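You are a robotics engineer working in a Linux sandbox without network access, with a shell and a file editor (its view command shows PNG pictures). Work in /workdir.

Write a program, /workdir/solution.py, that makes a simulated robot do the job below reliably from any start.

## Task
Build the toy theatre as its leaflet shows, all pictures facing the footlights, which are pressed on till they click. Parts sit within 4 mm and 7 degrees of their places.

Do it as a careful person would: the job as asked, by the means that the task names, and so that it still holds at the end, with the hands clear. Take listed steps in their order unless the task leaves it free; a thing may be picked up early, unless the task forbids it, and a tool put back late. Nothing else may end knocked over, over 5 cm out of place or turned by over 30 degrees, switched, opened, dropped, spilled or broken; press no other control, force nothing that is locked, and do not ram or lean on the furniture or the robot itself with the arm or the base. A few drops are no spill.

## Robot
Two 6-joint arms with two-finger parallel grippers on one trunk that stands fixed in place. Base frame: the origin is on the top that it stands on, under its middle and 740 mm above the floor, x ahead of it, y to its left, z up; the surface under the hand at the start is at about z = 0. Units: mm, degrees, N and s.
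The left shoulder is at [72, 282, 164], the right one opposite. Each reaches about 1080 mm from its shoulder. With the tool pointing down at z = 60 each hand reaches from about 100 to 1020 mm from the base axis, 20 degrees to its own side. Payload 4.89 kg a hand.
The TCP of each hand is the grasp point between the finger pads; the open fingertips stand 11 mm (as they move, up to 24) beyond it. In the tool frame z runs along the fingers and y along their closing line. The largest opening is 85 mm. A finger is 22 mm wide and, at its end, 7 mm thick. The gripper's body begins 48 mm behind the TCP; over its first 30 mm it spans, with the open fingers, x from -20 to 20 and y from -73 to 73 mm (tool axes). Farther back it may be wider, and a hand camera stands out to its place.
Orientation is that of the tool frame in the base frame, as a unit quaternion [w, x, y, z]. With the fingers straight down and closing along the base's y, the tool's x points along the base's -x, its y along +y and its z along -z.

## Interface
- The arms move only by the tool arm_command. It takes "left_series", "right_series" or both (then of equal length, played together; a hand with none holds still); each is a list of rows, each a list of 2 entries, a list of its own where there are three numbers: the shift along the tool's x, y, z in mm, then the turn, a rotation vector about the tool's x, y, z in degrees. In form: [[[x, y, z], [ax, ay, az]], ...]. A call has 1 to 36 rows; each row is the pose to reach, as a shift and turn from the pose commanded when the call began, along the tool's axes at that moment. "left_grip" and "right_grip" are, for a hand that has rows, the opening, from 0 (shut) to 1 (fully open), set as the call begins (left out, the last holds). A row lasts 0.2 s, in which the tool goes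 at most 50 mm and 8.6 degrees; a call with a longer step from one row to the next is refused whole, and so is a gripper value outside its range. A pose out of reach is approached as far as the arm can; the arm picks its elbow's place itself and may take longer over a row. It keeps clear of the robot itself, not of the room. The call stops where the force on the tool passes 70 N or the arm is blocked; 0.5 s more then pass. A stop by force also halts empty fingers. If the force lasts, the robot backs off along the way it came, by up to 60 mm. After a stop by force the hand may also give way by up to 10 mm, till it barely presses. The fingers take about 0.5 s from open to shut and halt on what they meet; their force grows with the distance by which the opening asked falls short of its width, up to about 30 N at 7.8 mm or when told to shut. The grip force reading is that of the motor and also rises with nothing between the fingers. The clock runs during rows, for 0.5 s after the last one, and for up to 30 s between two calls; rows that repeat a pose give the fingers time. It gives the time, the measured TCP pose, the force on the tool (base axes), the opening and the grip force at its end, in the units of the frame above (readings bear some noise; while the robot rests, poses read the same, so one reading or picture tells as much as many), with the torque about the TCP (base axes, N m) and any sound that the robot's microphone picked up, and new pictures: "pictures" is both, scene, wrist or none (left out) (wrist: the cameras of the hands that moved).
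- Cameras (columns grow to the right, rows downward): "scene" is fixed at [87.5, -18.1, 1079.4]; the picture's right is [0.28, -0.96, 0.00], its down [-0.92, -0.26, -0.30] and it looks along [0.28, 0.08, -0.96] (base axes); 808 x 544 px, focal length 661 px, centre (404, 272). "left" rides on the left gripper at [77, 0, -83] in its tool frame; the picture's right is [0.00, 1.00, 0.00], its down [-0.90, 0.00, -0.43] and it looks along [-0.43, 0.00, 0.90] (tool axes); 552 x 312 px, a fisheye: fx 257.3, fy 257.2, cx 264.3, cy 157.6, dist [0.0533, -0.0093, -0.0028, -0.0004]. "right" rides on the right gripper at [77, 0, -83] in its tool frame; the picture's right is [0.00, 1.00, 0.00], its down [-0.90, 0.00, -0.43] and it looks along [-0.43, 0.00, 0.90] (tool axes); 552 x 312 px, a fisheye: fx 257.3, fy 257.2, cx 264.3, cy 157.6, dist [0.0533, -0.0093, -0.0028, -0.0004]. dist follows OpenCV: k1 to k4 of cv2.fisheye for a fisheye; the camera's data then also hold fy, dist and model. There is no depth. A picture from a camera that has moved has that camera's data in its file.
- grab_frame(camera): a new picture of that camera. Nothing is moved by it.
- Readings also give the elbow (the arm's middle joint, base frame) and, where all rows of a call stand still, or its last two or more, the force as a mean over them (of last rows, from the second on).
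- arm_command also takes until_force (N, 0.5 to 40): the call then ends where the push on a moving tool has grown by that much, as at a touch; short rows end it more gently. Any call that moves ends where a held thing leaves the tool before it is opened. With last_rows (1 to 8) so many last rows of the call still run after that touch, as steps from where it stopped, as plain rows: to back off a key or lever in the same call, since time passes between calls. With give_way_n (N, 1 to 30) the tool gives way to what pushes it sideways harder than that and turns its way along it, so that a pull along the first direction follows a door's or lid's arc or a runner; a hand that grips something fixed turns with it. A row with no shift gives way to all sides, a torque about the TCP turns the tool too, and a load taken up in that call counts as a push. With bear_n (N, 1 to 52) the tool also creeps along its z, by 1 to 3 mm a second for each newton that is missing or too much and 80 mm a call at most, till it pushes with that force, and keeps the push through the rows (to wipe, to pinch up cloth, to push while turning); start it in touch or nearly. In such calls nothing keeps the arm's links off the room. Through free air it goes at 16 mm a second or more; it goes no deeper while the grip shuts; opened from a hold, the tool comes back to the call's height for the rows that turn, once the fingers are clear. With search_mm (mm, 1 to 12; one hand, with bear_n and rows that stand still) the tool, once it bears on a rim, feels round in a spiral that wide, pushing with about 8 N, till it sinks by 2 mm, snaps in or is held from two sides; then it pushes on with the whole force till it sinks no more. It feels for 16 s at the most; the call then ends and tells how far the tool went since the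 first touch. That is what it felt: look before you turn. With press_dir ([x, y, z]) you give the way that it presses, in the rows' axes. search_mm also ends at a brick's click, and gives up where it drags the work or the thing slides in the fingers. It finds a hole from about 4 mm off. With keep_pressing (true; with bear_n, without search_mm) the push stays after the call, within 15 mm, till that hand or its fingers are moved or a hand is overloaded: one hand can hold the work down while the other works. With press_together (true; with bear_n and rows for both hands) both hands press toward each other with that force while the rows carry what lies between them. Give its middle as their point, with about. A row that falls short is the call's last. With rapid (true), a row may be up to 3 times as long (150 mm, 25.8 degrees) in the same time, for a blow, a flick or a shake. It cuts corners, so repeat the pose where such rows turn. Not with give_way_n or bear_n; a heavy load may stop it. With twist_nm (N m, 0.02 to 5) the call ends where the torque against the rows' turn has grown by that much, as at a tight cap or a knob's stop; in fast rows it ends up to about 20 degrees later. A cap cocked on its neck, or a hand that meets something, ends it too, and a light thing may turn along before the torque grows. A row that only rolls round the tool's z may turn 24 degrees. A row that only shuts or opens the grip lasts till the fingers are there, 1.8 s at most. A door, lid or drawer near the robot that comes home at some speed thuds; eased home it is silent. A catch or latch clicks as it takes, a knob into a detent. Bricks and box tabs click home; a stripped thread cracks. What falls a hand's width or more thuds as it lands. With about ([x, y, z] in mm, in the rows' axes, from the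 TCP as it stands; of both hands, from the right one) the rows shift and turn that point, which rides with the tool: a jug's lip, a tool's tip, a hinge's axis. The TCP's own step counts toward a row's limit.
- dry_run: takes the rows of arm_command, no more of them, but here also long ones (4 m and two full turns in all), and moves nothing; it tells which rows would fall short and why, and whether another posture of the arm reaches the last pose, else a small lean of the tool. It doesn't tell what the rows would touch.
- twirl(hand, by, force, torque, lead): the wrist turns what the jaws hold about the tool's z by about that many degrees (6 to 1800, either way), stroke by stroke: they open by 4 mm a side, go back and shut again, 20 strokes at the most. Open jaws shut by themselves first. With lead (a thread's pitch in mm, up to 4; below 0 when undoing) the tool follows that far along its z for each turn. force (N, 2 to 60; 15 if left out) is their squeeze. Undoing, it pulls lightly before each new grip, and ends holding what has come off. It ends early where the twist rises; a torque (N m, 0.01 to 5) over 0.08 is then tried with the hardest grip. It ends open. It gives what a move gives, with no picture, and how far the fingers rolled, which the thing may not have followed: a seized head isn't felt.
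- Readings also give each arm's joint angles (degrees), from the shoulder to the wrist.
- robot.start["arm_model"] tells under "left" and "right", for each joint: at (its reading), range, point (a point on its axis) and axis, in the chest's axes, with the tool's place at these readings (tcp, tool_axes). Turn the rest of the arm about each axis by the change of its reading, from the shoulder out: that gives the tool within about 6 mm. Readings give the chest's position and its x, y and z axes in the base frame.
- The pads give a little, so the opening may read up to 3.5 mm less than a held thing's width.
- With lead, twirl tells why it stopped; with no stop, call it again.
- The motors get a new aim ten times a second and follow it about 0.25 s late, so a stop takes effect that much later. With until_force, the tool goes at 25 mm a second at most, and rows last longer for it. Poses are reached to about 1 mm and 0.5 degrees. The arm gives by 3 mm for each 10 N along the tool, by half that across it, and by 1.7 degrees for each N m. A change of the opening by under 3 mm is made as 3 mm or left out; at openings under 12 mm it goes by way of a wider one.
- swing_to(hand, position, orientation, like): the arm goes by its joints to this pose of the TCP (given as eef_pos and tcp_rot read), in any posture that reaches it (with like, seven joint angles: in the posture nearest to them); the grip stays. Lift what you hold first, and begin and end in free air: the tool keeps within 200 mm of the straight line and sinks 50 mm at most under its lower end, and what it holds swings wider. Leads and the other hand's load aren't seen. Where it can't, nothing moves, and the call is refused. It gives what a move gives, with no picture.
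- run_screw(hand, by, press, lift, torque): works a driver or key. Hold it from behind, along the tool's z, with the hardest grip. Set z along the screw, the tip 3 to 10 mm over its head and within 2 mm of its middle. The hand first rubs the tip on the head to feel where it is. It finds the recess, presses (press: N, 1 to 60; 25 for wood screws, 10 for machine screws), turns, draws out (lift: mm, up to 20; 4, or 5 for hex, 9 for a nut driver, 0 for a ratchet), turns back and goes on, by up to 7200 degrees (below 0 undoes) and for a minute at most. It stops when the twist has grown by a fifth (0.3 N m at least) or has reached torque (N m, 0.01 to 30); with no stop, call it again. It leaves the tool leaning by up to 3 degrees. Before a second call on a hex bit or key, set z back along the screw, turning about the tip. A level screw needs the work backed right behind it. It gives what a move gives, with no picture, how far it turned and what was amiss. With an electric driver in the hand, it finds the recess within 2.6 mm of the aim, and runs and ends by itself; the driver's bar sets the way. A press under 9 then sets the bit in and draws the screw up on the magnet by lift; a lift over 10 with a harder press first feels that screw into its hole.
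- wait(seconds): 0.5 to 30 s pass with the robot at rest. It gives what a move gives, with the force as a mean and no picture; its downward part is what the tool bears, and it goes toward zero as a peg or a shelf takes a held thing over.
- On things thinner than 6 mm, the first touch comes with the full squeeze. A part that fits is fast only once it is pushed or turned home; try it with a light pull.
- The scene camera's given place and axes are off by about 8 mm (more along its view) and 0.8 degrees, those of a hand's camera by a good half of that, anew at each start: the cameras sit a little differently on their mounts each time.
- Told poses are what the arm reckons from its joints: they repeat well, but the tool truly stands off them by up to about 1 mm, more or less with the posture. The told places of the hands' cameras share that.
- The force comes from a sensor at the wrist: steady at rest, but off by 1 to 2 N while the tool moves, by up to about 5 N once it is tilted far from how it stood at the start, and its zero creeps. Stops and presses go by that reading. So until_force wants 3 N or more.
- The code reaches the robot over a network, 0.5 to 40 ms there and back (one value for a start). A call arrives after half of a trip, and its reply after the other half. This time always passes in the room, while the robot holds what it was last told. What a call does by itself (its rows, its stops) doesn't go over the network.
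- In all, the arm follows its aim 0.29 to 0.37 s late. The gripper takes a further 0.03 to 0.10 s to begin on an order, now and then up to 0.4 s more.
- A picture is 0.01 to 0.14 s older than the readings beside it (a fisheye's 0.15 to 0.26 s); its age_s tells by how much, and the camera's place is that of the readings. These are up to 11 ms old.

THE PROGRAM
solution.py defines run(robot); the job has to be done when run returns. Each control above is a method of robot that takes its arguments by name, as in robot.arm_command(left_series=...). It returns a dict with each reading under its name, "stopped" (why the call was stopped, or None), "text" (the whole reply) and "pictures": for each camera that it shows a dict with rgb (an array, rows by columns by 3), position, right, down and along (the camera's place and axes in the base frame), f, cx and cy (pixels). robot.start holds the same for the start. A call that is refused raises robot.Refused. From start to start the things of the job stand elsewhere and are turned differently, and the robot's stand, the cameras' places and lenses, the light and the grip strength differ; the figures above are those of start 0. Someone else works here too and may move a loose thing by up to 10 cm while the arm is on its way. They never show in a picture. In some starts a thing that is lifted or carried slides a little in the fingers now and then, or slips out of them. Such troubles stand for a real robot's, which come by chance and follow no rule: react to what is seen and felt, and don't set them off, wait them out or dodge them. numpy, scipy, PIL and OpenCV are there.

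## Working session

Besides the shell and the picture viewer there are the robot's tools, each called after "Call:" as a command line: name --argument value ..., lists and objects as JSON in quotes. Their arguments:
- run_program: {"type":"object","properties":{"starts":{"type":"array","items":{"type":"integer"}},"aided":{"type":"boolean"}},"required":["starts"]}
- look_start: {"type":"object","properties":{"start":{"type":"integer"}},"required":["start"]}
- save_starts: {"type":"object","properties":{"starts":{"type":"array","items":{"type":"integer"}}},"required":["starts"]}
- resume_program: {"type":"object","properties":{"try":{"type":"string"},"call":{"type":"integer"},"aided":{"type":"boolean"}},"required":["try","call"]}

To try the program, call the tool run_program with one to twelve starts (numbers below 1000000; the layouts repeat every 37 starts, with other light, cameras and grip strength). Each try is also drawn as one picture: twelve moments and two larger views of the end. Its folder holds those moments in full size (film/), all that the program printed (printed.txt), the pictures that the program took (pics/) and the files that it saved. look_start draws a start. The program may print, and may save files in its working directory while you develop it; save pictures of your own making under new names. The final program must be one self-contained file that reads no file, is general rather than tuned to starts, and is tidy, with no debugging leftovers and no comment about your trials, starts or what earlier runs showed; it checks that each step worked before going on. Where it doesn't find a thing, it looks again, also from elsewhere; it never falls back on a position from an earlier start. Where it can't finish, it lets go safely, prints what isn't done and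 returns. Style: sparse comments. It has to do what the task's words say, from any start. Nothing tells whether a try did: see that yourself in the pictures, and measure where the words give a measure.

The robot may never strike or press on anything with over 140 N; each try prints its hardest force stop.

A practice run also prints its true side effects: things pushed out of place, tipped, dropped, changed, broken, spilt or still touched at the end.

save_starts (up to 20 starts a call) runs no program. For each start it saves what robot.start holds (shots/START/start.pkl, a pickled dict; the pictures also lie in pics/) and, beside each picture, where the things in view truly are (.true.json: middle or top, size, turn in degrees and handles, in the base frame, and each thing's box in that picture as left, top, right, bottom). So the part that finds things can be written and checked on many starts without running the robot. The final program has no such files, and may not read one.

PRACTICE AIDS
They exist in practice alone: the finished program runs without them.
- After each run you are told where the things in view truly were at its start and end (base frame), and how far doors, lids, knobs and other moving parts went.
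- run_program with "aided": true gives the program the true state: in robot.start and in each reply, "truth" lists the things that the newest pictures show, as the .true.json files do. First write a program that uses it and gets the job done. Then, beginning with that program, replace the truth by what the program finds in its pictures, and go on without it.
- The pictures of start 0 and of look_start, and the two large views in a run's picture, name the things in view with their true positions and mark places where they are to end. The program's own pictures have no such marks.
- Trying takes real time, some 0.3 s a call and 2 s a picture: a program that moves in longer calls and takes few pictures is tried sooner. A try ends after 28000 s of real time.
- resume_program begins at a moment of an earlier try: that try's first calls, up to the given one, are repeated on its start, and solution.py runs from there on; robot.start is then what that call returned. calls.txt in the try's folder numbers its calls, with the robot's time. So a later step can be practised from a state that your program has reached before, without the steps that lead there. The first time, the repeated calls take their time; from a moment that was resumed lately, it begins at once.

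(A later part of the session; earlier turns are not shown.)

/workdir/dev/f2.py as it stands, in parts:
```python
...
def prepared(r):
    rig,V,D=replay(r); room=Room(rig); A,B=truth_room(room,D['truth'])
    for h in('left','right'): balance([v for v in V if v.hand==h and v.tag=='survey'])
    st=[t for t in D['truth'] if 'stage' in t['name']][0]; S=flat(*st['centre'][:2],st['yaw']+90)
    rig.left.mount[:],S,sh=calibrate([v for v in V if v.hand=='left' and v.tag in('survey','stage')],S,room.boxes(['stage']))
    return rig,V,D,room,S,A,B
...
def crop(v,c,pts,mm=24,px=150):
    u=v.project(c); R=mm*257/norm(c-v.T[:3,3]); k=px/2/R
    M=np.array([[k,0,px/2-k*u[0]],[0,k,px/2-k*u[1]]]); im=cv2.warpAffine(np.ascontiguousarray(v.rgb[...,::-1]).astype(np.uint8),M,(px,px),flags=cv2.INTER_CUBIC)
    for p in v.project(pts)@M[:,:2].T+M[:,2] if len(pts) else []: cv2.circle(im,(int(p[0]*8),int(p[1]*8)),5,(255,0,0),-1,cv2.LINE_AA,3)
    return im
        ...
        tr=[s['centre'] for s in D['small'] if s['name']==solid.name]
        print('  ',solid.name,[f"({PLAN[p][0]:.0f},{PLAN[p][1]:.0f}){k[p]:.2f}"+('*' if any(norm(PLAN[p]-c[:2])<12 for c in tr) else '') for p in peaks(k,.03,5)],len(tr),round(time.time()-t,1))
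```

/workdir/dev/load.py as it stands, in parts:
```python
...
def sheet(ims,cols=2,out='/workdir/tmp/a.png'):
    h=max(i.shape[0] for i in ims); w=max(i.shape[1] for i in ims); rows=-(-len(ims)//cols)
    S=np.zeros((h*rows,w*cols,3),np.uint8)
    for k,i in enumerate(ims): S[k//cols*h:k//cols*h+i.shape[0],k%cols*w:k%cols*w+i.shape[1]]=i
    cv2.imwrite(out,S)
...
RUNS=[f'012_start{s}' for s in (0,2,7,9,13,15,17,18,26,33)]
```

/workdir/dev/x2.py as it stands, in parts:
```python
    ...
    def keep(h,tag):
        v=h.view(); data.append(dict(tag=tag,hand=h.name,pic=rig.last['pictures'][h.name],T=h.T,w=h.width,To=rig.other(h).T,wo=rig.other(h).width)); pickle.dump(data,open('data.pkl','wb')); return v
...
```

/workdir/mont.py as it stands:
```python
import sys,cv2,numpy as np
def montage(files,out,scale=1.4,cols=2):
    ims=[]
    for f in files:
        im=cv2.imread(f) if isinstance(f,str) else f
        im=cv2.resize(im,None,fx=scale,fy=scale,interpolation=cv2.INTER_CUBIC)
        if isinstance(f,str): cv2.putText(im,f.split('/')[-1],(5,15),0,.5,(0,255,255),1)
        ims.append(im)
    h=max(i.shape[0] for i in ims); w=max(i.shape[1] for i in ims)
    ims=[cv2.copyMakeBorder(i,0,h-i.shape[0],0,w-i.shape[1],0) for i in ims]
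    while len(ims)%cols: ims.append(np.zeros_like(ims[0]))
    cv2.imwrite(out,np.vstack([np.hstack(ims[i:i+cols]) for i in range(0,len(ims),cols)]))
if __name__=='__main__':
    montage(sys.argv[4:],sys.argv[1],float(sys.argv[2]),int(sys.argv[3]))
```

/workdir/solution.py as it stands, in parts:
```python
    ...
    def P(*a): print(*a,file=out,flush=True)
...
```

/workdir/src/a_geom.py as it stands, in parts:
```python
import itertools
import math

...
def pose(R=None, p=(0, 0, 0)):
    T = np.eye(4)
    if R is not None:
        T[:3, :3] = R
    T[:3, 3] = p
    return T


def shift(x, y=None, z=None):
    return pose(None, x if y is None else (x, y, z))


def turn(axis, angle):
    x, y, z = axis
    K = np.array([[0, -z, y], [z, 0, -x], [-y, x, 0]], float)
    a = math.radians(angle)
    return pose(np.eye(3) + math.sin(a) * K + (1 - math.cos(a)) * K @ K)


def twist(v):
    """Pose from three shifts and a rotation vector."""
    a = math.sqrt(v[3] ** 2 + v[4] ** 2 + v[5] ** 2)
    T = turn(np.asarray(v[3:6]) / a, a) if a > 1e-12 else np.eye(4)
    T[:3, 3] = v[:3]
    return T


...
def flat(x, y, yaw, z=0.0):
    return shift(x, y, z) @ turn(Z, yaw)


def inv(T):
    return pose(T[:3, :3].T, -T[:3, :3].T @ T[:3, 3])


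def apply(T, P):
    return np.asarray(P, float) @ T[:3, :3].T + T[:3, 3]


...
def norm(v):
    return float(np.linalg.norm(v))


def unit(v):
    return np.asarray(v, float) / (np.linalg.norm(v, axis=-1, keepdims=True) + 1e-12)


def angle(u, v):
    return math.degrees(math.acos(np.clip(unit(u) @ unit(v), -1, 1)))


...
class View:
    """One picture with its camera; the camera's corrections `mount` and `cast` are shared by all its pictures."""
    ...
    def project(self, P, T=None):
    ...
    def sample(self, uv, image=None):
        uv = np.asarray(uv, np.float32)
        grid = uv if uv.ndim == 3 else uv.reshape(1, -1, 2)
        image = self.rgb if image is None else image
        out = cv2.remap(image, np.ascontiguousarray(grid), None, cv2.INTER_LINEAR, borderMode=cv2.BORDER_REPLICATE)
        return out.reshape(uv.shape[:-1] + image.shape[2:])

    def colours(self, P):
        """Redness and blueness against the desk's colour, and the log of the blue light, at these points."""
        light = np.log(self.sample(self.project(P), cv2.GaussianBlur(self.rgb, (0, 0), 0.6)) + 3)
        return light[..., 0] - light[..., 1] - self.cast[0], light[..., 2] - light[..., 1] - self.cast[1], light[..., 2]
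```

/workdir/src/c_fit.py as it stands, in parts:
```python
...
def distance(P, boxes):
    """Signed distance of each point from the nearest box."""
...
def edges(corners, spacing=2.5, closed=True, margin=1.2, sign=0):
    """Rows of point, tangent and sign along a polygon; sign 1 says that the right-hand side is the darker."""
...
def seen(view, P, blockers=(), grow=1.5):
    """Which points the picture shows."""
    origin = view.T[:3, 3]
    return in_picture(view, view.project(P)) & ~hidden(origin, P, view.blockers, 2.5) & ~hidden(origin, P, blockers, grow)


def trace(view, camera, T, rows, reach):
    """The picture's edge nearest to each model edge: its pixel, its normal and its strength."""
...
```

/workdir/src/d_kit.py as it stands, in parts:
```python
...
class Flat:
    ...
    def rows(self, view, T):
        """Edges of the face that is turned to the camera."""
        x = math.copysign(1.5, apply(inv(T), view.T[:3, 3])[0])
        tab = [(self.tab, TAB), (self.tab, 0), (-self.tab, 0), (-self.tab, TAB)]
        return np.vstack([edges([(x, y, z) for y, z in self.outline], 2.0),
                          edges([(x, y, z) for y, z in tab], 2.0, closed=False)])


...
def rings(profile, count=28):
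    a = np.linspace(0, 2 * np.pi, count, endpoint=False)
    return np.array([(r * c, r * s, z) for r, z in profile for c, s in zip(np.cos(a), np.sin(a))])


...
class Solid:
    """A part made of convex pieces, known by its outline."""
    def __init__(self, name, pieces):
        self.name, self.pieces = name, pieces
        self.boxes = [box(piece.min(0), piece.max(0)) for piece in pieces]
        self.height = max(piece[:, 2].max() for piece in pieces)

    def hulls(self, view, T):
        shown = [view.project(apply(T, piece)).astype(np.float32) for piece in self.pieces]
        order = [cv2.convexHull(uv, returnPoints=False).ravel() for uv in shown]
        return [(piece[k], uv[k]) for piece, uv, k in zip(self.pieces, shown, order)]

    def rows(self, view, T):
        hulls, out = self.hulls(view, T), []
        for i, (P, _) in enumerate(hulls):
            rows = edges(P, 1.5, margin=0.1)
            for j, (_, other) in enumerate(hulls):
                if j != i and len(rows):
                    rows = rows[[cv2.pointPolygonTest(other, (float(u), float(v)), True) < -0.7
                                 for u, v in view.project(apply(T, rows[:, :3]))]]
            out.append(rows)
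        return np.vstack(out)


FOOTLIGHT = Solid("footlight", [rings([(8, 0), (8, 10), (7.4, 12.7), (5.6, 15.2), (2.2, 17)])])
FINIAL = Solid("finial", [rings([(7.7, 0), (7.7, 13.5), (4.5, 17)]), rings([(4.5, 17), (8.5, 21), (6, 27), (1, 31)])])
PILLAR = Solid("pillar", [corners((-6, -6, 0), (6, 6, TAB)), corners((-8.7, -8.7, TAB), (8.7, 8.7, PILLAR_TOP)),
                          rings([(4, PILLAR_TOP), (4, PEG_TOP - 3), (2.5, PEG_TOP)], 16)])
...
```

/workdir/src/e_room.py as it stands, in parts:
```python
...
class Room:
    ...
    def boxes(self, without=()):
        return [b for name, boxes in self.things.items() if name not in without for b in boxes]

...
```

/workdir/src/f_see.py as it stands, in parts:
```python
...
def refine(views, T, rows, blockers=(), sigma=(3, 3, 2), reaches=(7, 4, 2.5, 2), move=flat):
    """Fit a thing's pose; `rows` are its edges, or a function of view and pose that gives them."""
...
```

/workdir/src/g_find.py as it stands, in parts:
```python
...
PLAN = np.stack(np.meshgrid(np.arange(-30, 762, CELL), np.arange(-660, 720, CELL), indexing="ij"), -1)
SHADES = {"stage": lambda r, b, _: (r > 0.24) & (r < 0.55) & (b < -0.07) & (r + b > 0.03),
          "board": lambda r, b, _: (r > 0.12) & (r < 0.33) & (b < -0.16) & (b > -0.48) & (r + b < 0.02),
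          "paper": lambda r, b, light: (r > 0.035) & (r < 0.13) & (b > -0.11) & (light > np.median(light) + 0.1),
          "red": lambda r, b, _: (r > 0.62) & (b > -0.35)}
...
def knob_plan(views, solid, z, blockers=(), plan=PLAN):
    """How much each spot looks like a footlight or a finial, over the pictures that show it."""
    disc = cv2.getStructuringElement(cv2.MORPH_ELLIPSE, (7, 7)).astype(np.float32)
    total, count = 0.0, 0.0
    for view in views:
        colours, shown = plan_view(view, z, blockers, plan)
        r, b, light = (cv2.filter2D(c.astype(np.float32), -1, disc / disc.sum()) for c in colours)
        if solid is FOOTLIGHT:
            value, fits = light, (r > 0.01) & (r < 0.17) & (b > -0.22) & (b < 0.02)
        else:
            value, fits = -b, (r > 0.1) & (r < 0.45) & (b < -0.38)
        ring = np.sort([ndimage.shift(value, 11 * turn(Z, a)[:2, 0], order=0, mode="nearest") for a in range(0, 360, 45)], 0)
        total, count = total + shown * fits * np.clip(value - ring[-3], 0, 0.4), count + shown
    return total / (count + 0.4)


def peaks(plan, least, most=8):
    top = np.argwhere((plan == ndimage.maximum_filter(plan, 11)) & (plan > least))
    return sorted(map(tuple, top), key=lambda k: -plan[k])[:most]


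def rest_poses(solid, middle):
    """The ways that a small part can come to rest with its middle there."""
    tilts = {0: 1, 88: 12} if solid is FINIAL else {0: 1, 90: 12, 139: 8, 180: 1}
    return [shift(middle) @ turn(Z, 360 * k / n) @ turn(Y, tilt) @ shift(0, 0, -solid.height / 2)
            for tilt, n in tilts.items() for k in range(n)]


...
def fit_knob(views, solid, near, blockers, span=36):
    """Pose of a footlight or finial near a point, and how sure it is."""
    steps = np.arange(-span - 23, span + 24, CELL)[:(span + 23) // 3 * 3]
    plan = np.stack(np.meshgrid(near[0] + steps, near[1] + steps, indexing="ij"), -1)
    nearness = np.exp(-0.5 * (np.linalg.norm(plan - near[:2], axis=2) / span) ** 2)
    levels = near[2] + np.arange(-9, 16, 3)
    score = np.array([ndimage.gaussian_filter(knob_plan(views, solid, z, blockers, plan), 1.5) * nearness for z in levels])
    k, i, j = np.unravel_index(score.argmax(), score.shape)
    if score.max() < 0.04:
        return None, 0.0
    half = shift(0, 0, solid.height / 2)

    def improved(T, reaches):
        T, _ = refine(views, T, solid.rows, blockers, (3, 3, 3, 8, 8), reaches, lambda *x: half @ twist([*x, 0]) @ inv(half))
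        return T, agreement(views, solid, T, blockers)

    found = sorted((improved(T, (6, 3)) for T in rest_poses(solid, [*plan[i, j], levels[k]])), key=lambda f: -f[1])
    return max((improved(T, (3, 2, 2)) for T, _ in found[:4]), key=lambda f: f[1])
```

```bash
cd /workdir && python3 - <<'E'
p='/workdir/src/g_find.py'; s=open(p).read()
s=s.replace("""        ring = np.sort([ndimage.shift(value, 11 * turn(Z, a)[:2, 0], order=0, mode="nearest") for a in range(0, 360, 45)], 0)
        total, count = total + shown * fits * np.clip(value - ring[-3], 0, 0.4), count + shown
    return total / (count + 0.4)
""","""        ring = np.array([ndimage.shift(value, 11 * turn(Z, 22.5 * k)[:2, 0], order=0, mode="nearest") for k in range(16)])
        around = np.maximum(np.sort(ring, 0)[-5], np.minimum(ring[:8], ring[8:]).max(0))
        total, count = total + shown * fits * np.tanh(np.maximum(value - around, 0) / 0.35), count + shown
    return ndimage.gaussian_filter(total / (count + 0.6), 1.2)
""")
s=s.replace("ndimage.gaussian_filter(knob_plan(views, solid, z, blockers, plan), 1.5) * nearness","knob_plan(views, solid, z, blockers, plan) * nearness").replace("if score.max() < 0.04:","if score.max() < 0.08:")
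open(p,'w').write(s)
p='/workdir/dev/f2.py'; s=open(p).read()
s=s.replace("        tr=[","        k[distance(np.dstack([PLAN,z+8]).reshape(-1,3),room.things['leaflet']).reshape(z.shape)<14]=0\n        tr=[").replace("peaks(k,.03,5)","peaks(k,.06,5)")
open(p,'w').write(s)
E
python3 dev/f2.py
```

```text
0 [ 4.1 -0.3 -1.9 -0.2 -0.4 -0.1]
   footlight ['(314,252)0.73*', '(284,602)0.65', '(588,-492)0.58', '(616,544)0.48', '(702,572)0.45'] 1 2.1
   finial ['(160,480)0.80*', '(264,430)0.74*', '(418,-442)0.35', '(548,-382)0.34', '(486,-394)0.28'] 2 2.1
2 [ 1.6 -0.6  3.1  0.3 -0.   0.6]
   footlight ['(184,164)0.51', '(578,376)0.45*', '(644,394)0.42', '(710,360)0.39', '(610,396)0.39'] 1 2.0
   finial ['(506,62)0.74*', '(238,244)0.63*', '(482,-548)0.26', '(498,-616)0.19', '(544,-530)0.19'] 2 2.0
7 [ 1.3  0.  -2.   0.1 -0.  -0.1]
   footlight ['(386,166)0.77*', '(76,118)0.55*', '(562,234)0.42', '(616,446)0.41', '(704,464)0.41'] 2 2.0
   finial ['(226,480)0.82*', '(186,334)0.82*', '(504,-590)0.27', '(562,-478)0.26', '(490,-494)0.23'] 2 2.0
9 [-3.3 -3.1 -4.5  0.2  0.1 -0. ]
   footlight ['(166,312)0.57*', '(606,298)0.48', '(178,116)0.47', '(702,410)0.45', '(628,276)0.43'] 1 2.1
   finial ['(478,468)0.74*', '(258,274)0.74*', '(488,-544)0.20', '(560,-522)0.19', '(450,-416)0.14'] 2 2.1
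13 [ 5.5 -2.   3.7  0.5 -0.   0. ]
   footlight ['(324,532)0.69', '(134,312)0.50*', '(616,446)0.49', '(704,464)0.37', '(714,238)0.32'] 1 2.1
   finial ['(58,148)0.78*', '(428,488)0.66*', '(488,-496)0.23', '(558,-476)0.21', '(412,-358)0.16'] 2 2.1
15 [ 3.2  3.4  0.5 -0.1 -0.5  0.3]
   footlight ['(344,598)0.66', '(224,372)0.62*', '(616,544)0.50', '(704,574)0.46', '(566,334)0.43'] 1 2.2
   finial ['(464,622)0.77*', '(502,242)0.76*', '(484,-412)0.19', '(434,-424)0.19', '(490,-396)0.19'] 2 2.1
17 [ 2.7  1.8 -6.9  0.   0.2 -0.3]
   footlight ['(192,410)0.65*', '(258,408)0.62', '(664,468)0.46', '(80,500)0.41', '(612,444)0.40'] 1 2.1
   finial ['(218,298)0.83*', '(486,-486)0.26', '(556,-466)0.17', '(392,-354)0.17', '(454,-360)0.17'] 2 2.1
18 [ 1.  -1.7  0.6  0.6 -0.  -0.3]
   footlight ['(140,306)0.55*', '(90,248)0.54', '(482,-546)0.52', '(460,284)0.48', '(560,426)0.37'] 1 2.1
   finial ['(502,512)0.77*', '(160,492)0.66*', '(492,-518)0.52', '(436,-424)0.35', '(456,-474)0.34'] 2 2.1
26 [-3.8 -1.1  3.2 -0.   0.  -0.3]
   footlight ['(362,522)0.73', '(132,298)0.46*', '(686,338)0.41', '(564,240)0.35', '(642,410)0.34'] 1 2.1
   finial ['(152,174)0.81*', '(580,418)0.72*', '(384,-360)0.21', '(504,-588)0.17', '(564,-482)0.15'] 2 2.0
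33 [  3.3   1.2 -10.5   0.2   0.3  -0. ]
   footlight ['(588,-500)0.59', '(246,222)0.59*', '(220,172)0.48', '(616,446)0.44', '(558,236)0.42'] 1 2.0
   finial ['(240,320)0.75*', '(574,464)0.72*', '(416,-284)0.27', '(552,-482)0.26', '(482,-498)0.23'] 2 2.0
```

```bash
cd /workdir && python3 - <<'E'
p='/workdir/src/g_find.py'; s=open(p).read()
s=s.replace("""        ring = np.array([ndimage.shift(value, 11 * turn(Z, 22.5 * k)[:2, 0], order=0, mode="nearest") for k in range(16)])
        around = np.maximum(np.sort(ring, 0)[-5], np.minimum(ring[:8], ring[8:]).max(0))
        total, count = total + shown * fits * np.tanh(np.maximum(value - around, 0) / 0.35), count + shown
""","""        ring = np.array([ndimage.shift(value, 11 * turn(Z, 22.5 * k)[:2, 0], order=0, mode="nearest") for k in range(16)])
        around = np.maximum(np.sort(ring, 0)[-5], np.minimum(ring[:8], ring[8:]).max(0))
        bare = ndimage.uniform_filter(1.0 * sum(SHADES[k](*colours) for k in ("desk", "board", "stage")), 27)
        total = total + shown * fits * np.tanh(np.maximum(value - around, 0) / 0.35) * np.clip(2 * bare, 0.3, 1)
        count = count + shown
""")
s=s.replace("""          "paper":""","""          "desk": lambda r, b, _: (np.abs(r) < 0.04) & (np.abs(b) < 0.045),
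          "paper":""")
open(p,'w').write(s)
E
cat > dev/f3.py <<'E'
__name__='x'; exec(open('/workdir/dev/f2.py').read())
ims=[]; keep=[]
for r in RUNS:
    rig,V,D,room,S,A,B=prepared(r)
    for k,s in enumerate(D['small']):
        vs=[v for v in V if v.tag==f'small{k}']; solid=FINIAL if s['name']=='finial' else FOOTLIGHT
        if not vs: continue
        t=time.time(); c=np.array(s['centre'],float); near=c+(5,-4,0); near[2]=s['foot_top_z'][0]+solid.height/2
        T,sc=fit_knob(vs,solid,near,room.boxes())
        if T is None: print(r[9:],s['name'],'none'); ims+=[crop(v,c,[]) for v in vs[:2]]; continue
        print(r[9:],s['name'][:2],len(vs),(apply(T,(0,0,solid.height/2))-c).round(1),'tilt',round(angle(T[:3,2],Z)),s['tilt'],round(sc,2),round(time.time()-t,1))
        keep.append((vs,solid.name,T))
        ims+=[crop(v,c,apply(T,solid.rows(v,T)[::2,:3])) for v in vs[:2]]
sheet(ims,10); pickle.dump([([ (v.rgb,v.T,v.f,v.c,v.dist) for v in vs],n,T) for vs,n,T in keep],open('tmp/knobs.pkl','wb'))
E
rm -f tmp/a.png; python3 dev/f3.py
```

```text
0 fi 2 [ 0.3 -0.4 -0.6] tilt 2 0 0.85 0.4
0 fi 2 [ -4.3  -5.7 -13.7] tilt 94 0 0.57 0.4
0 fo 3 [0.1 0.1 4.9] tilt 2 180 0.88 0.7
2 fi 2 [-0.5 -0.2 -0.1] tilt 0 0 0.92 0.4
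2 fi 3 [-6.1 -0.9 -5.1] tilt 3 88 0.52 0.6
2 fo 2 [-1.8 -2.2  5.6] tilt 144 0 0.4 0.5
7 fi 2 [ 1.3  0.2 -0.3] tilt 1 0 0.96 0.4
7 fo 3 [ 1.4 -0.4  0.2] tilt 87 88 0.94 0.7
7 fo 2 [1.1 0.1 1.5] tilt 110 0 0.6 0.5
7 fi 2 [ 0.8  0.2 -0.5] tilt 1 0 0.93 0.4
9 fi 2 [ 0.1  0.6 -0.7] tilt 1 0 0.81 0.4
9 fi 3 [0.3 0.5 0.3] tilt 88 87 0.77 0.6
9 fo 2 [-0.1  0.2  0. ] tilt 2 0 0.96 0.5
13 fi 2 [ 0.3  1.2 -0.5] tilt 0 0 0.92 0.4
13 fi 2 [ 0.5  0.9 -1.1] tilt 1 0 0.86 0.4
13 fo 2 [ 0.8 -0.1  0.2] tilt 3 0 0.92 0.5
15 fi 2 [ 1.1  0.8 -0.4] tilt 1 0 0.91 0.4
15 fi 2 [ 0.4  0.6 -0.5] tilt 1 0 0.92 0.4
15 fo 3 [1.3 1.5 3.2] tilt 103 87 0.62 0.7
17 fi 2 [-0.   0.5 -0.3] tilt 1 0 0.9 0.4
17 fi 3 [-4.6  0.8 -6.3] tilt 99 16 0.33 0.6
17 fo 2 [ 0.3  0.6 -0.5] tilt 1 0 0.86 0.4
18 fi 2 [0.1 0.4 0.4] tilt 0 0 0.89 0.4
18 fi 2 [-0.7  0.4 -0.7] tilt 2 0 0.9 0.4
18 fo 2 [1.5 1.6 2.7] tilt 114 139 0.71 0.5
26 fi 2 [ 0.3 -0.8 -0.9] tilt 1 0 0.93 0.4
26 fi 3 [ 6.4 -4.6  0.2] tilt 90 87 0.44 0.6
26 fo 2 [ 0.7 -1.8  0.1] tilt 2 0 0.94 0.5
33 fi 3 [-1.9 -1.2 -1.7] tilt 103 89 0.49 0.7
33 fi 2 [ 0.8 -0.9 -0.1] tilt 0 0 0.91 0.4
33 fo 3 [ 0.8 -0.1 -0. ] tilt 86 88 0.87 0.7
```

View /workdir/tmp/a.png

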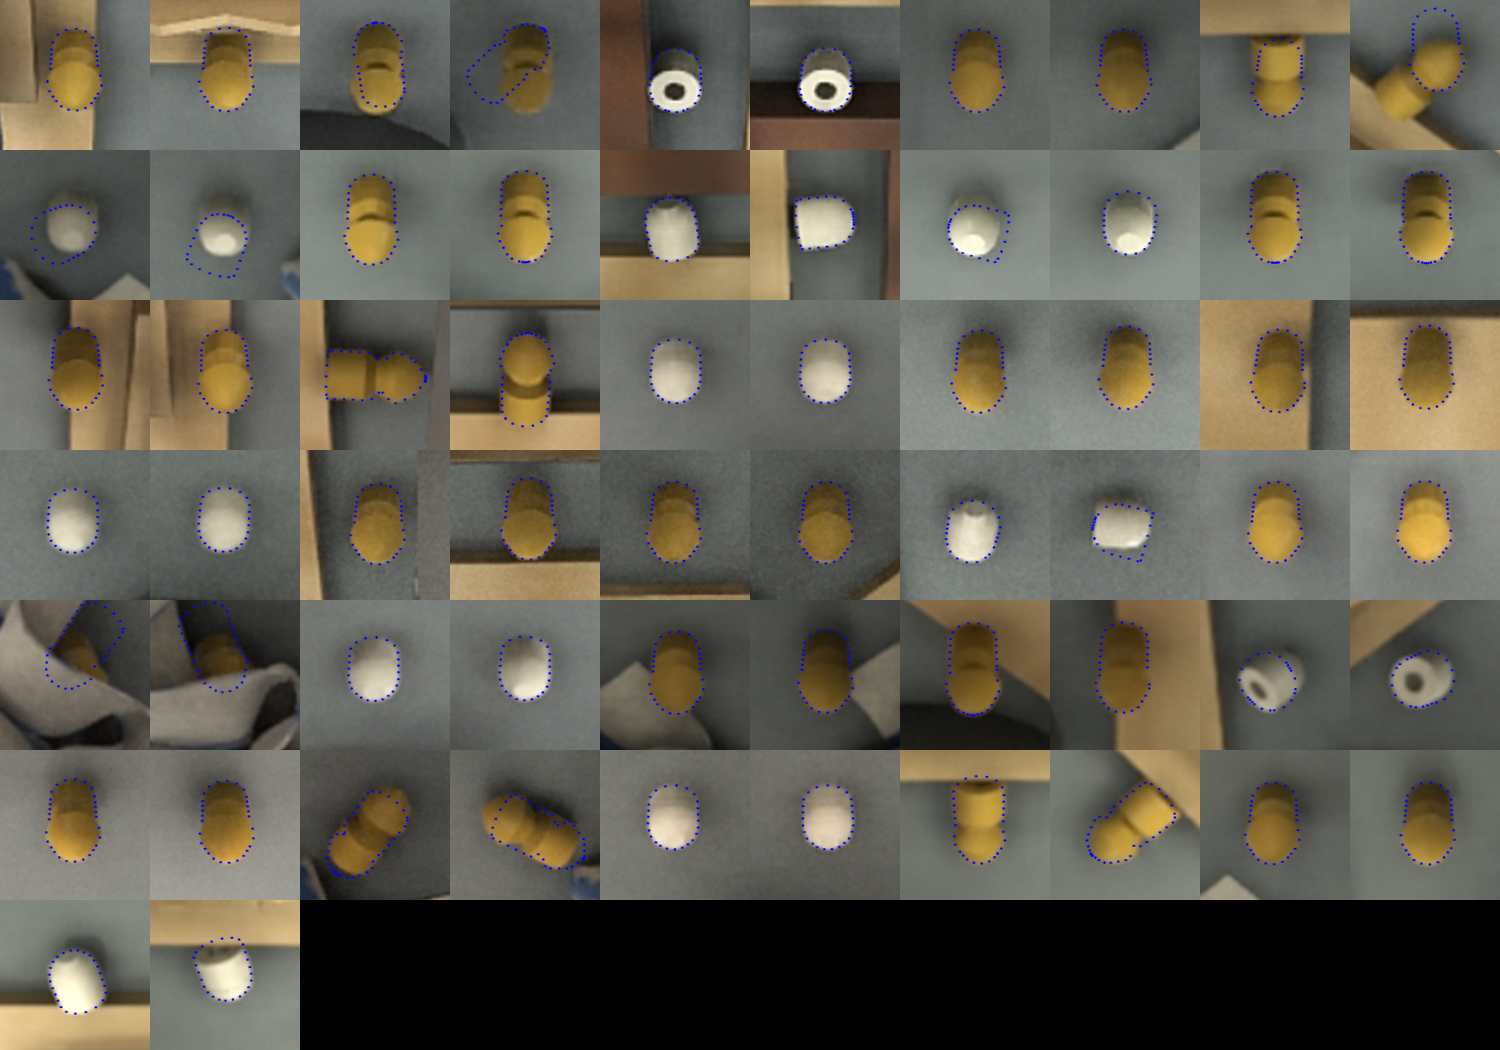

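```bash
cd /workdir && cat > dev/f4.py <<'E'
__name__='x'; exec(open('/workdir/dev/f2.py').read())
ims=[]; ch=[]
def side(v,T,h,k=9):
    # picture on the plane through the axis, facing the camera; grid lines every 5 mm
    a=T[:3,2]; n=unit(np.cross(a,v.T[:3,3]-T[:3,3])); u,w=np.meshgrid(np.arange(-14,14,1/k),np.arange(-4,36,1/k))
    im=v.sample(v.project(T[:3,3]+u[...,None]*n+w[...,None]*a))[...,::-1].astype(np.uint8).copy()
    for i in range(4*k,im.shape[0],5*k): im[i,::3]=(255,0,0)
    for j in range(4*k,im.shape[1],5*k): im[::3,j]=(255,0,0)
    return im[::-1]
for r in RUNS:
    rig,V,D,room,S,A,B=prepared(r)
    for k,s in enumerate(D['small']):
        vs=[v for v in V if v.tag==f'small{k}']; solid=FINIAL if s['name']=='finial' else FOOTLIGHT; c=np.array(s['centre'],float)
        if (r[9:],s['name']) in(('9','finial'),('7','footlight'),('33','footlight')) and s['tilt']>45:
            T,sc=fit_knob(vs,solid,c,room.boxes())
            v=min(vs,key=lambda v:abs(unit(v.T[:3,3]-c)@T[:3,2])); ims.append(side(v,T,solid.height))
        if solid is FOOTLIGHT:
            v=vs[0]; C=v.T; u,w=np.meshgrid(*[np.arange(-20,20,1/3)]*2); P=c+u[...,None]*C[:3,0]+w[...,None]*C[:3,1]
            rr,b,l=v.colours(P); ch.append(np.vstack([v.sample(v.project(P))[...,::-1].astype(np.uint8)]+[cv2.applyColorMap(np.clip(x*1000+60,0,255).astype(np.uint8),cv2.COLORMAP_TURBO) for x in(rr,-b)]))
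top=np.hstack(ims); bot=np.hstack(ch); sheet([top,bot],1)
E
rm -f tmp/a.png; python3 dev/f4.py
```

```text
(no output)
```

View /workdir/tmp/a.png

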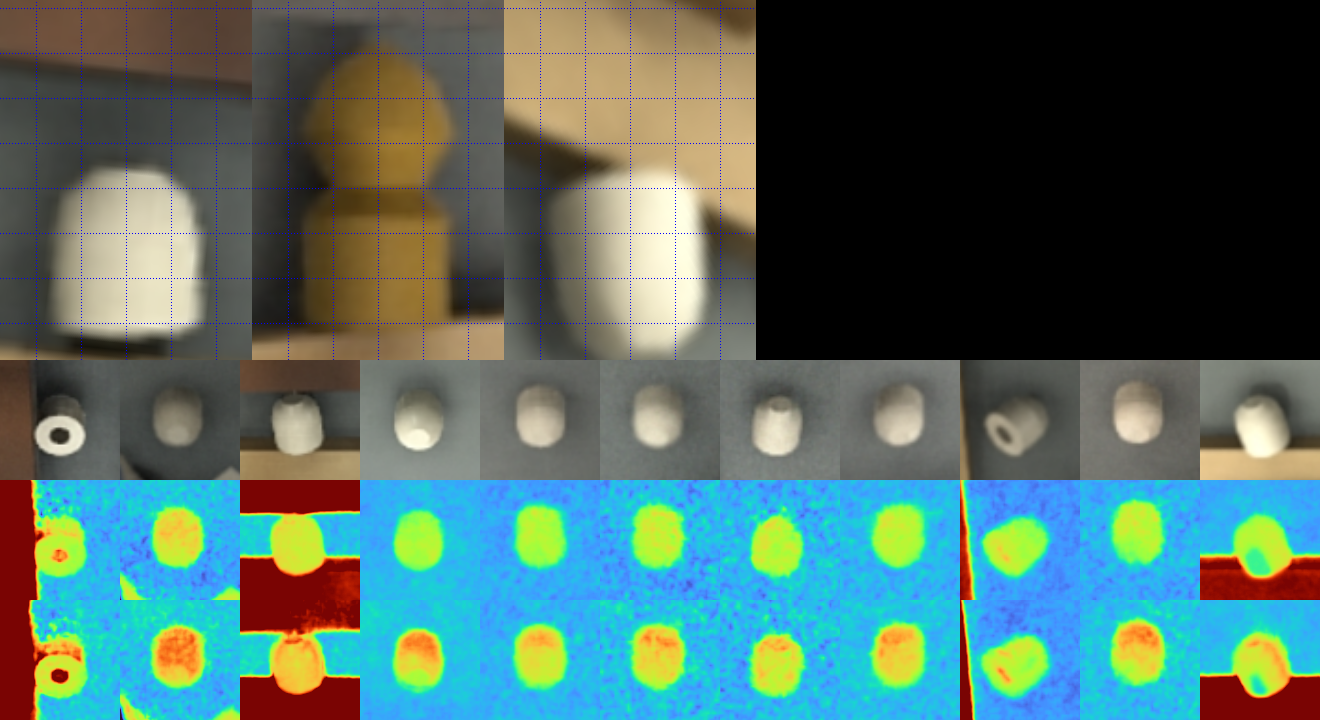

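```bash
cd /workdir && python3 - <<'E'
p='/workdir/src/d_kit.py'; s=open(p).read()
a=s.index("FOOTLIGHT = Solid"); b=s.index("PILLAR = Solid")
s=s[:a]+'''FOOTLIGHT = Solid("footlight", [rings([(8, 0), (8, 9), (6.9, 13.6), (3.7, 17)])])
FINIAL = Solid("finial", [rings([(7.9, 0), (7.9, 12), (5.8, 15)]), rings([(5.8, 15), (8.4, 21.3), (6.5, 26), (1, 31)])])
'''+s[b:]
s=s.replace("""        self.height = max(piece[:, 2].max() for piece in pieces)
""","""        self.points = np.vstack(pieces)
        self.height = self.points[:, 2].max()
""")
s=s.replace("rows = edges(P, 1.5, margin=0.1)","rows = edges(P, 1.5, margin=0.1)")
open(p,'w').write(s)
p='/workdir/src/a_geom.py'; s=open(p).read()
s=s.replace("import itertools\n","import copy\nimport itertools\n")
a=s.index("    def colours(self, P):")
s=s[:a]+'''    def colours(self, P=None):
        """Redness and blueness against the desk's colour, and the log of the blue light; at these points, or all over."""
        image = cv2.GaussianBlur(self.rgb, (0, 0), 0.6)
        light = np.log((image if P is None else self.sample(self.project(P), image)) + 3)
        return light[..., 0] - light[..., 1] - self.cast[0], light[..., 2] - light[..., 1] - self.cast[1], light[..., 2]
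'''
open(p,'w').write(s)
p='/workdir/src/g_find.py'; s=open(p).read()
a=s.index("def rest_poses")
s=s[:a]+'''def floor_at(P, supports):
    """Height of what lies under these points."""
    z = np.zeros(P.shape[:-1])
    for B, half in supports:
        z = np.where((np.abs((P[..., :2] - B[:2, 3]) @ B[:2, :2]) < half[:2]).all(-1), np.maximum(z, B[2, 3] + half[2]), z)
    return z


def stencil(view, solid):
    """The view with a picture that is white where it shows the part's colour."""
    r, b, _ = view.colours()

    def above(value, level, width):
        return np.clip(0.5 + (value - level) / width, 0, 1)

    if solid is FOOTLIGHT:
        white = np.maximum(above(r - b, 0.085, 0.1), above(view.rgb[..., 1], 246, 8)) * above(b - r, -0.33, 0.14) * above(r, 0, 0.04)
    else:
        white = above(-b, 0.5, 0.25) * above(r, 0.05, 0.1) * above(-r, -0.5, 0.1)
    out = copy.copy(view)
    out.rgb = np.dstack([100 + 60 * white] * 3).astype(np.float32)
    return out


def silhouette(view, solid, T, corner, size):
    mask = np.zeros((size, size), np.uint8)
    for _, uv in solid.hulls(view, T):
        cv2.fillConvexPoly(mask, np.round((uv - corner) * 16).astype(np.int32), 255, cv2.LINE_AA, 4)
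    return cv2.GaussianBlur(mask.astype(np.float32) / 255, (0, 0), 0.7) ** 3


def hole_seen(views, T):
    """Above 0 if a footlight's dark hole shows where this pose has it, below 0 if it shows elsewhere or is missing."""
    votes = []
    for view in views:
        C = view.T
        light = cv2.GaussianBlur(np.log(view.rgb[..., 1] + 3), (0, 0), 0.8)
        size = int(9 * view.f[0] / norm(T[:3, 3] - C[:3, 3])) | 1
        pits = cv2.morphologyEx(light, cv2.MORPH_BLACKHAT, cv2.getStructuringElement(cv2.MORPH_ELLIPSE, (size, size)))
        facing = unit(T[:3, 3] - C[:3, 3]) @ T[:3, 2]
        spot = rings([(1.2, 0 if facing > 0 else FOOTLIGHT.height - 1)], 6)
        dark = min(view.sample(view.project(apply(T, spot)), pits).max() / 0.3, 1)
        if abs(facing) > 0.35:
            votes.append(dark - 0.5 if facing > 0 else min(0, 0.5 - dark))
    return sum(votes) / len(views)


def fit_knob(views, solid, near, supports, blockers, span=30):
    """Pose of a footlight or finial near a point, how well its outline fits, and its lead over a different pose."""
    stencils = [stencil(view, solid) for view in views]
    steps = np.arange(-span, span + 1.0)
    grid = np.stack(np.meshgrid(near[0] + steps, near[1] + steps), -1).reshape(-1, 2)
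    floors = np.unique(np.vstack([np.column_stack([grid, floor_at(grid + d, supports)])
                                  for d in itertools.product((-3, 3), repeat=2)]), axis=0)
    half = shift(0, 0, solid.height / 2)
    tilts = {0: 1, 88: 16} if solid is FINIAL else {0: 1, 90: 16, 139: 10, 180: 1}
    guesses = []
    for tilt, count in tilts.items():
        for k in range(count):
            R = turn(Z, 360 * k / count) @ turn(Y, tilt) @ inv(half)
            middles = floors - apply(R, solid.points)[:, 2].min() * Z
            cover = -0.1 * (np.linalg.norm(middles[:, :2] - near[:2], axis=1) / span) ** 2
            for view in stencils:
                scale = view.f[0] / norm(near - view.T[:3, 3])
                n = int(22 * scale)
                mask = silhouette(view, solid, shift(near) @ R, view.project(near) - n, 2 * n + 1)
                score = cv2.filter2D((view.rgb[..., 0] - 130) / 30, -1, mask)
                cover = cover + view.sample(view.project(middles), score) / (17 * solid.height * scale ** 2) / len(views)
            guesses.append((cover.max(), shift(middles[cover.argmax()]) @ R))
    found = []
    for cover, T in sorted(guesses, key=lambda g: -g[0])[:12]:
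        for reaches in ((3, 2), (2,)):
            T, _ = refine(stencils, T, solid.rows, blockers, (2, 2, 0.15, 4, 4), reaches,
                          lambda x, y, z, a, b, T=T: inv(T) @ shift(x, y, z) @ T @ half @ twist([0, 0, 0, a, b, 0]) @ inv(half))
        fit = agreement(stencils, solid, T, blockers)
        found.append((fit + 0.3 * cover + (0.3 * hole_seen(views, T) if solid is FOOTLIGHT else 0), fit, T))
    score, fit, T = max(found, key=lambda f: f[0])
    return T, fit, score - max([f[0] for f in found if angle(f[2][:3, 2], T[:3, 2]) > 35], default=0)


def agreement(views, solid, T, blockers):
    """From 0 to 1: how well the pictures bear out the part's outline."""
    scores = [np.zeros(1)]
    for view in views:
        rows = solid.rows(view, T)
        rows = rows[seen(view, apply(T, rows[:, :3]), blockers)] if len(rows) else rows
        if len(rows):
            uv, _, strength = trace(view, view.T, T, rows, 2)
            miss = np.linalg.norm(uv - view.project(apply(T, rows[:, :3])), axis=1)
            scores.append(np.minimum(strength / 0.15, 1) * np.exp(-0.5 * (miss / 0.8) ** 2))
    return float(np.concatenate(scores).mean())
'''
open(p,'w').write(s)
p='/workdir/dev/f3.py'; s=open(p).read()
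s=s.replace("T,sc=fit_knob(vs,solid,near,room.boxes())","T,sc,lead=fit_knob(vs,solid,near,room.things['stage'][:1]+room.things['panels']+room.things['figures'],room.boxes())").replace("round(sc,2),","round(sc,2),round(lead,2),")
s=s.replace("crop(v,c,apply(T,solid.rows(v,T)[::2,:3]))","crop(v,c,np.vstack([apply(T,solid.rows(v,T)[::2,:3]),apply(T,rings([(3,0)],10))]))")
open(p,'w').write(s)
E
rm -f tmp/a.png; python3 dev/f3.py
```

```text
0 fi 2 [ 0.6 -0.1 -0.7] tilt 1 0 0.75 0.51 0.5
0 fi 2 [-0.4 -1.1 -0.5] tilt 2 0 0.51 0.1 0.6
0 fo 3 [-0.2  0.9 -0.3] tilt 177 180 0.55 0.22 1.0
2 fi 2 [ 0.1  0.6 -0.7] tilt 3 0 0.44 0.17 0.5
2 fi 3 [ 0.8 -0.2  0.3] tilt 86 88 0.63 0.26 0.8
2 fo 2 [ 0.3 -1.7 -0.5] tilt 6 0 0.61 0.19 0.7
7 fi 2 [ 1.1 -0.6 -0.5] tilt 4 0 0.57 0.22 0.6
7 fo 3 [ 1.2 -1.7  0.1] tilt 90 88 0.57 0.12 1.1
7 fo 2 [ 1.5 -1.2 -0.4] tilt 6 0 0.74 0.2 0.6
7 fi 2 [ 1.6 -0.1 -0.4] tilt 6 0 0.55 0.23 0.6
9 fi 2 [ 0.8  0.3 -0.8] tilt 3 0 0.71 0.37 0.5
9 fi 3 [0.1 0.1 0.2] tilt 85 87 0.61 0.22 0.8
9 fo 2 [ 0.2  1.  -0.4] tilt 8 0 0.73 0.17 0.8
13 fi 2 [ 1.4  1.2 -0.6] tilt 6 0 0.42 0.27 0.5
13 fi 2 [ 0.8  1.  -0.7] tilt 3 0 0.78 0.6 0.6
13 fo 2 [ 1.9 -2.9 -1. ] tilt 97 0 0.49 0.0 0.8
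15 fi 2 [ 0.4  0.2 -0.5] tilt 4 0 0.52 0.27 0.6
15 fi 2 [ 0.6  0.4 -0.6] tilt 6 0 0.66 0.46 0.6
15 fo 3 [0.9 0.4 0. ] tilt 94 87 0.66 0.19 1.1
17 fi 2 [ 0.3  0.7 -0.6] tilt 7 0 0.62 0.39 0.6
17 fi 3 [-2.   0.8 -1.5] tilt 5 16 0.11 0.01 0.9
17 fo 2 [ 0.4 -0.2 -0.4] tilt 6 0 0.69 0.17 0.8
18 fi 2 [-0.4 -0.2 -0.5] tilt 4 0 0.51 0.37 0.5
18 fi 2 [ 0.8  0.8 -0.5] tilt 1 0 0.62 0.28 0.6
18 fo 2 [-0.4  1.  -0.1] tilt 139 139 0.64 0.13 0.8
26 fi 2 [-0.4 -1.2 -0.6] tilt 4 0 0.51 0.34 0.6
26 fi 3 [ 0.1 -0.9  0.3] tilt 83 87 0.44 0.11 0.8
26 fo 2 [ 1.5 -1.4 -0.4] tilt 8 0 0.6 0.11 0.8
33 fi 3 [ 2.1 -0.6  0.4] tilt 88 89 0.61 0.29 0.9
33 fi 2 [ 1.3 -1.  -0.6] tilt 7 0 0.5 0.38 0.6
33 fo 3 [0.4 0.4 0.1] tilt 86 88 0.6 0.21 1.1
```

View /workdir/tmp/a.png

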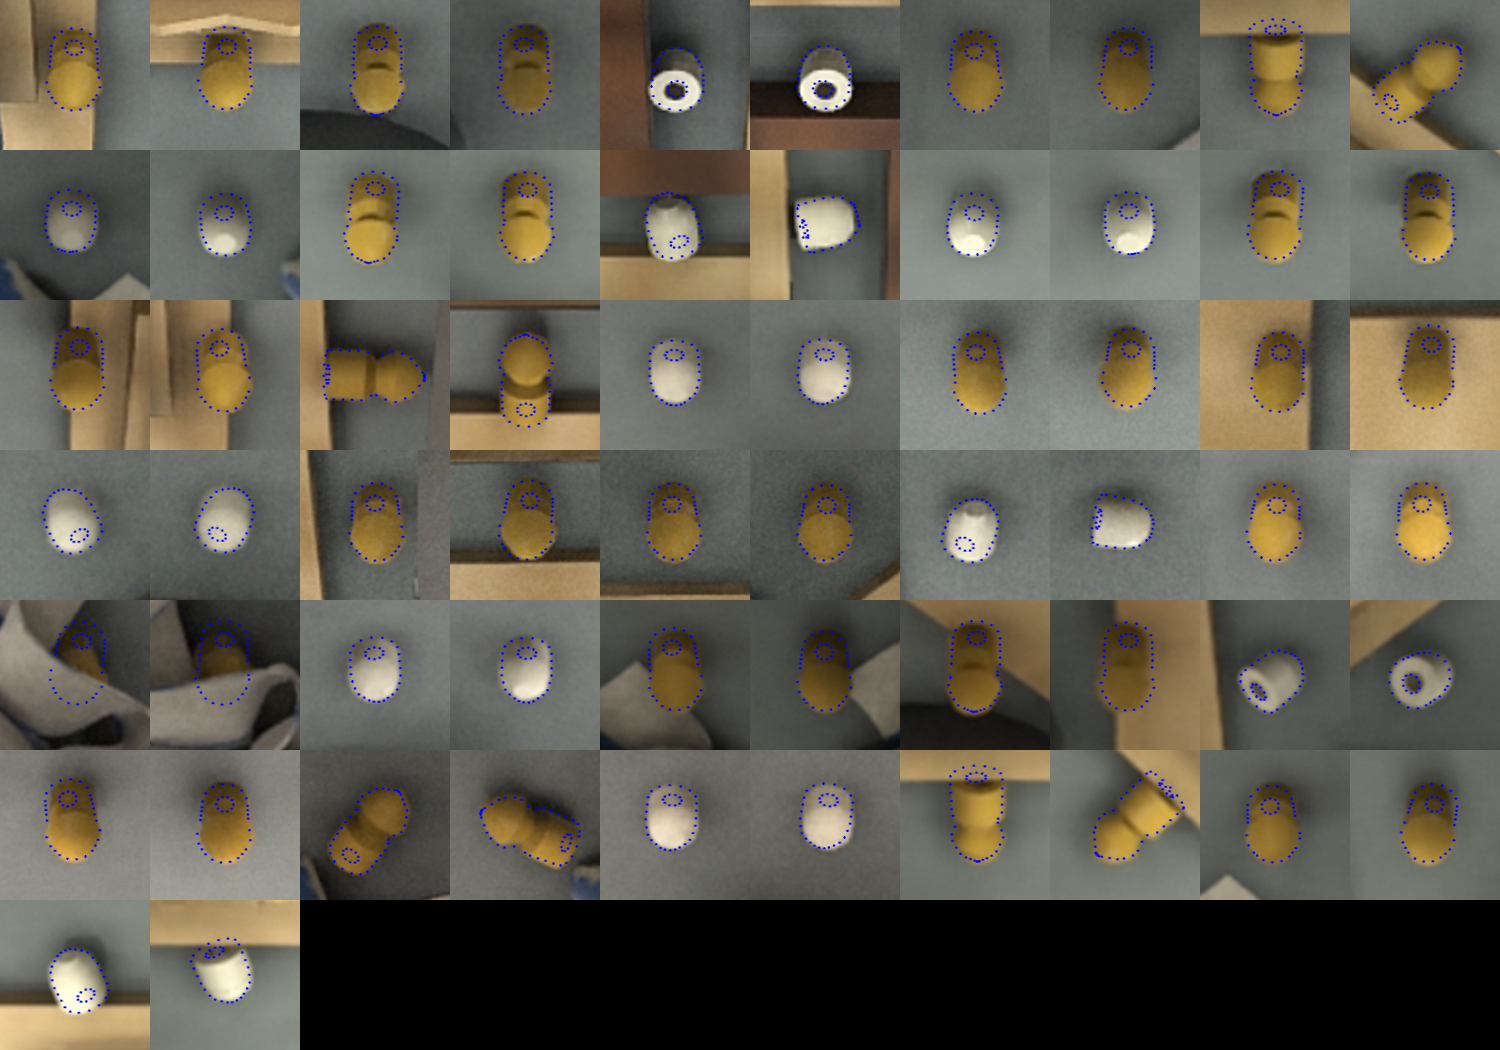

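```bash
cd /workdir && sed -i 's/T, _ = refine(stencils, T, solid.rows, blockers, (2, 2, 0.15, 4, 4)/T, _ = refine(views, T, solid.rows, blockers, (2, 2, 0.25, 3, 3)/; s/fit = agreement(stencils, solid, T, blockers)/fit = agreement(views, solid, T, blockers)/; s/found.append((fit + 0.3 \* cover/found.append((fit + 0.5 * cover/' src/g_find.py && python3 dev/f3.py | paste - -
```

```text
0 fi 2 [ 0.2 -0.4 -0.4] tilt 0 0 0.87 0.67 0.5	0 fi 2 [ 0.5 -0.5 -0.5] tilt 1 0 0.89 0.5 0.6
0 fo 3 [ 0.2  0.2 -0.3] tilt 178 180 0.91 0.54 1.0	2 fi 2 [-0.5 -0.1 -0.1] tilt 0 0 0.88 0.65 0.5
2 fi 3 [ 0.1 -0.6  0.7] tilt 87 88 0.84 0.36 0.8	2 fo 2 [-0.2 -1.1  0.1] tilt 4 0 0.77 0.28 0.7
7 fi 2 [ 1.3  0.2 -0.2] tilt 1 0 0.93 0.62 0.6	7 fo 3 [ 1.4 -0.3  0.1] tilt 88 88 0.94 0.28 1.1
7 fo 2 [ 1.1 -0.8  0.1] tilt 2 0 0.81 0.28 0.6	7 fi 2 [ 0.8  0.2 -0.3] tilt 1 0 0.9 0.55 0.6
9 fi 2 [ 0.2  0.5 -0.6] tilt 1 0 0.81 0.43 0.6	9 fi 3 [0.1 0.7 0.4] tilt 87 87 0.82 0.31 0.8
9 fo 2 [-0.1  0.2 -0. ] tilt 2 0 0.95 0.33 0.8	13 fi 2 [ 0.4  1.2 -0.4] tilt 1 0 0.85 0.65 0.5
13 fi 2 [ 0.7  0.9 -0.7] tilt 2 0 0.85 0.7 0.5	13 fo 2 [ 0.8 -0.1 -0. ] tilt 2 0 0.9 0.27 0.7
15 fi 2 [ 1.2  0.7 -0.3] tilt 0 0 0.91 0.56 0.6	15 fi 2 [ 0.5  0.7 -0.4] tilt 0 0 0.91 0.61 0.5
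15 fo 3 [ 0.9  0.7 -0.2] tilt 84 87 0.83 0.32 1.1	17 fi 2 [-0.1  0.6 -0.3] tilt 0 0 0.9 0.7 0.5
17 fi 3 [-1.8  1.1 -1.4] tilt 1 16 0.26 0.0 0.9	17 fo 2 [ 0.4  0.6 -0.4] tilt 1 0 0.86 0.25 0.8
18 fi 2 [0.2 0.3 0.1] tilt 1 0 0.85 0.69 0.5	18 fi 2 [-0.8  0.1 -0.5] tilt 1 0 0.86 0.51 0.6
18 fo 2 [-0.3  0.1  0.3] tilt 138 139 0.85 0.3 0.7	26 fi 2 [ 0.3 -0.8 -0.7] tilt 1 0 0.91 0.72 0.6
26 fi 3 [-0.1 -0.7  0.3] tilt 86 87 0.82 0.46 0.9	26 fo 2 [ 0.7 -1.7  0. ] tilt 2 0 0.94 0.32 0.8
33 fi 3 [ 1.2 -1.1  0.6] tilt 89 89 0.79 0.39 0.9	33 fi 2 [ 0.9 -0.9 -0.2] tilt 1 0 0.88 0.74 0.6
33 fo 3 [ 1.  -0.2 -0.1] tilt 88 88 0.85 0.32 1.1	
```

```bash
cd /workdir
cat > dev/f5.py <<'E'
exec(open('/workdir/dev/load.py').read())
mount={'left':np.array([5.18,-0.58,-3.54,-0.07,-0.35,0.3]),'right':np.array([4.83,3.73,-3.48,0.38,-0.38,0.06])}
mk=lambda d:View(d['pic'],mount[d['hand']],np.zeros(2))
def plane(v,T,ys,zs,k=5,x=0):
    u,w=np.meshgrid(np.arange(*ys,1/k),np.arange(*zs,1/k)); im=v.sample(v.project(apply(T,np.dstack([x+0*u,u,w]))))[...,::-1]
    im=np.clip(im*1.3,0,255).astype(np.uint8)
    for z in range(0,zs[1],10): im[(z-zs[0])*k,::4]=(255,255,0)
    for y in range(-120,121,20):
        if ys[0]<y<ys[1]: im[::4,(y-ys[0])*k]=(255,255,0)
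    return im[::-1]
D=pickle.load(open('runs/010_start1/data.pkl','rb'))
H=flat(255.69,-136.08,103.09,9); v=[mk(d) for d in D if d['tag']=='header']; e=mk(D[-1]); S=flat(318.9,41.9,3.5)
print(apply(inv(H),v[0].T[:3,3]))
sheet([plane(v[0],H,(-125,125),(-8,52),x=-2),plane(v[0],H,(-125,125),(-8,52),x=-11),plane(e,S@shift(-78,0,100),(-125,125),(-8,72),x=-11),plane(e,S@shift(-78,0,100),(-125,125),(-8,72),x=-2)],1)
E
rm -f tmp/a.png; python3 dev/f5.py
```

```text
[-93.08981391   4.84353    183.97652875]
```

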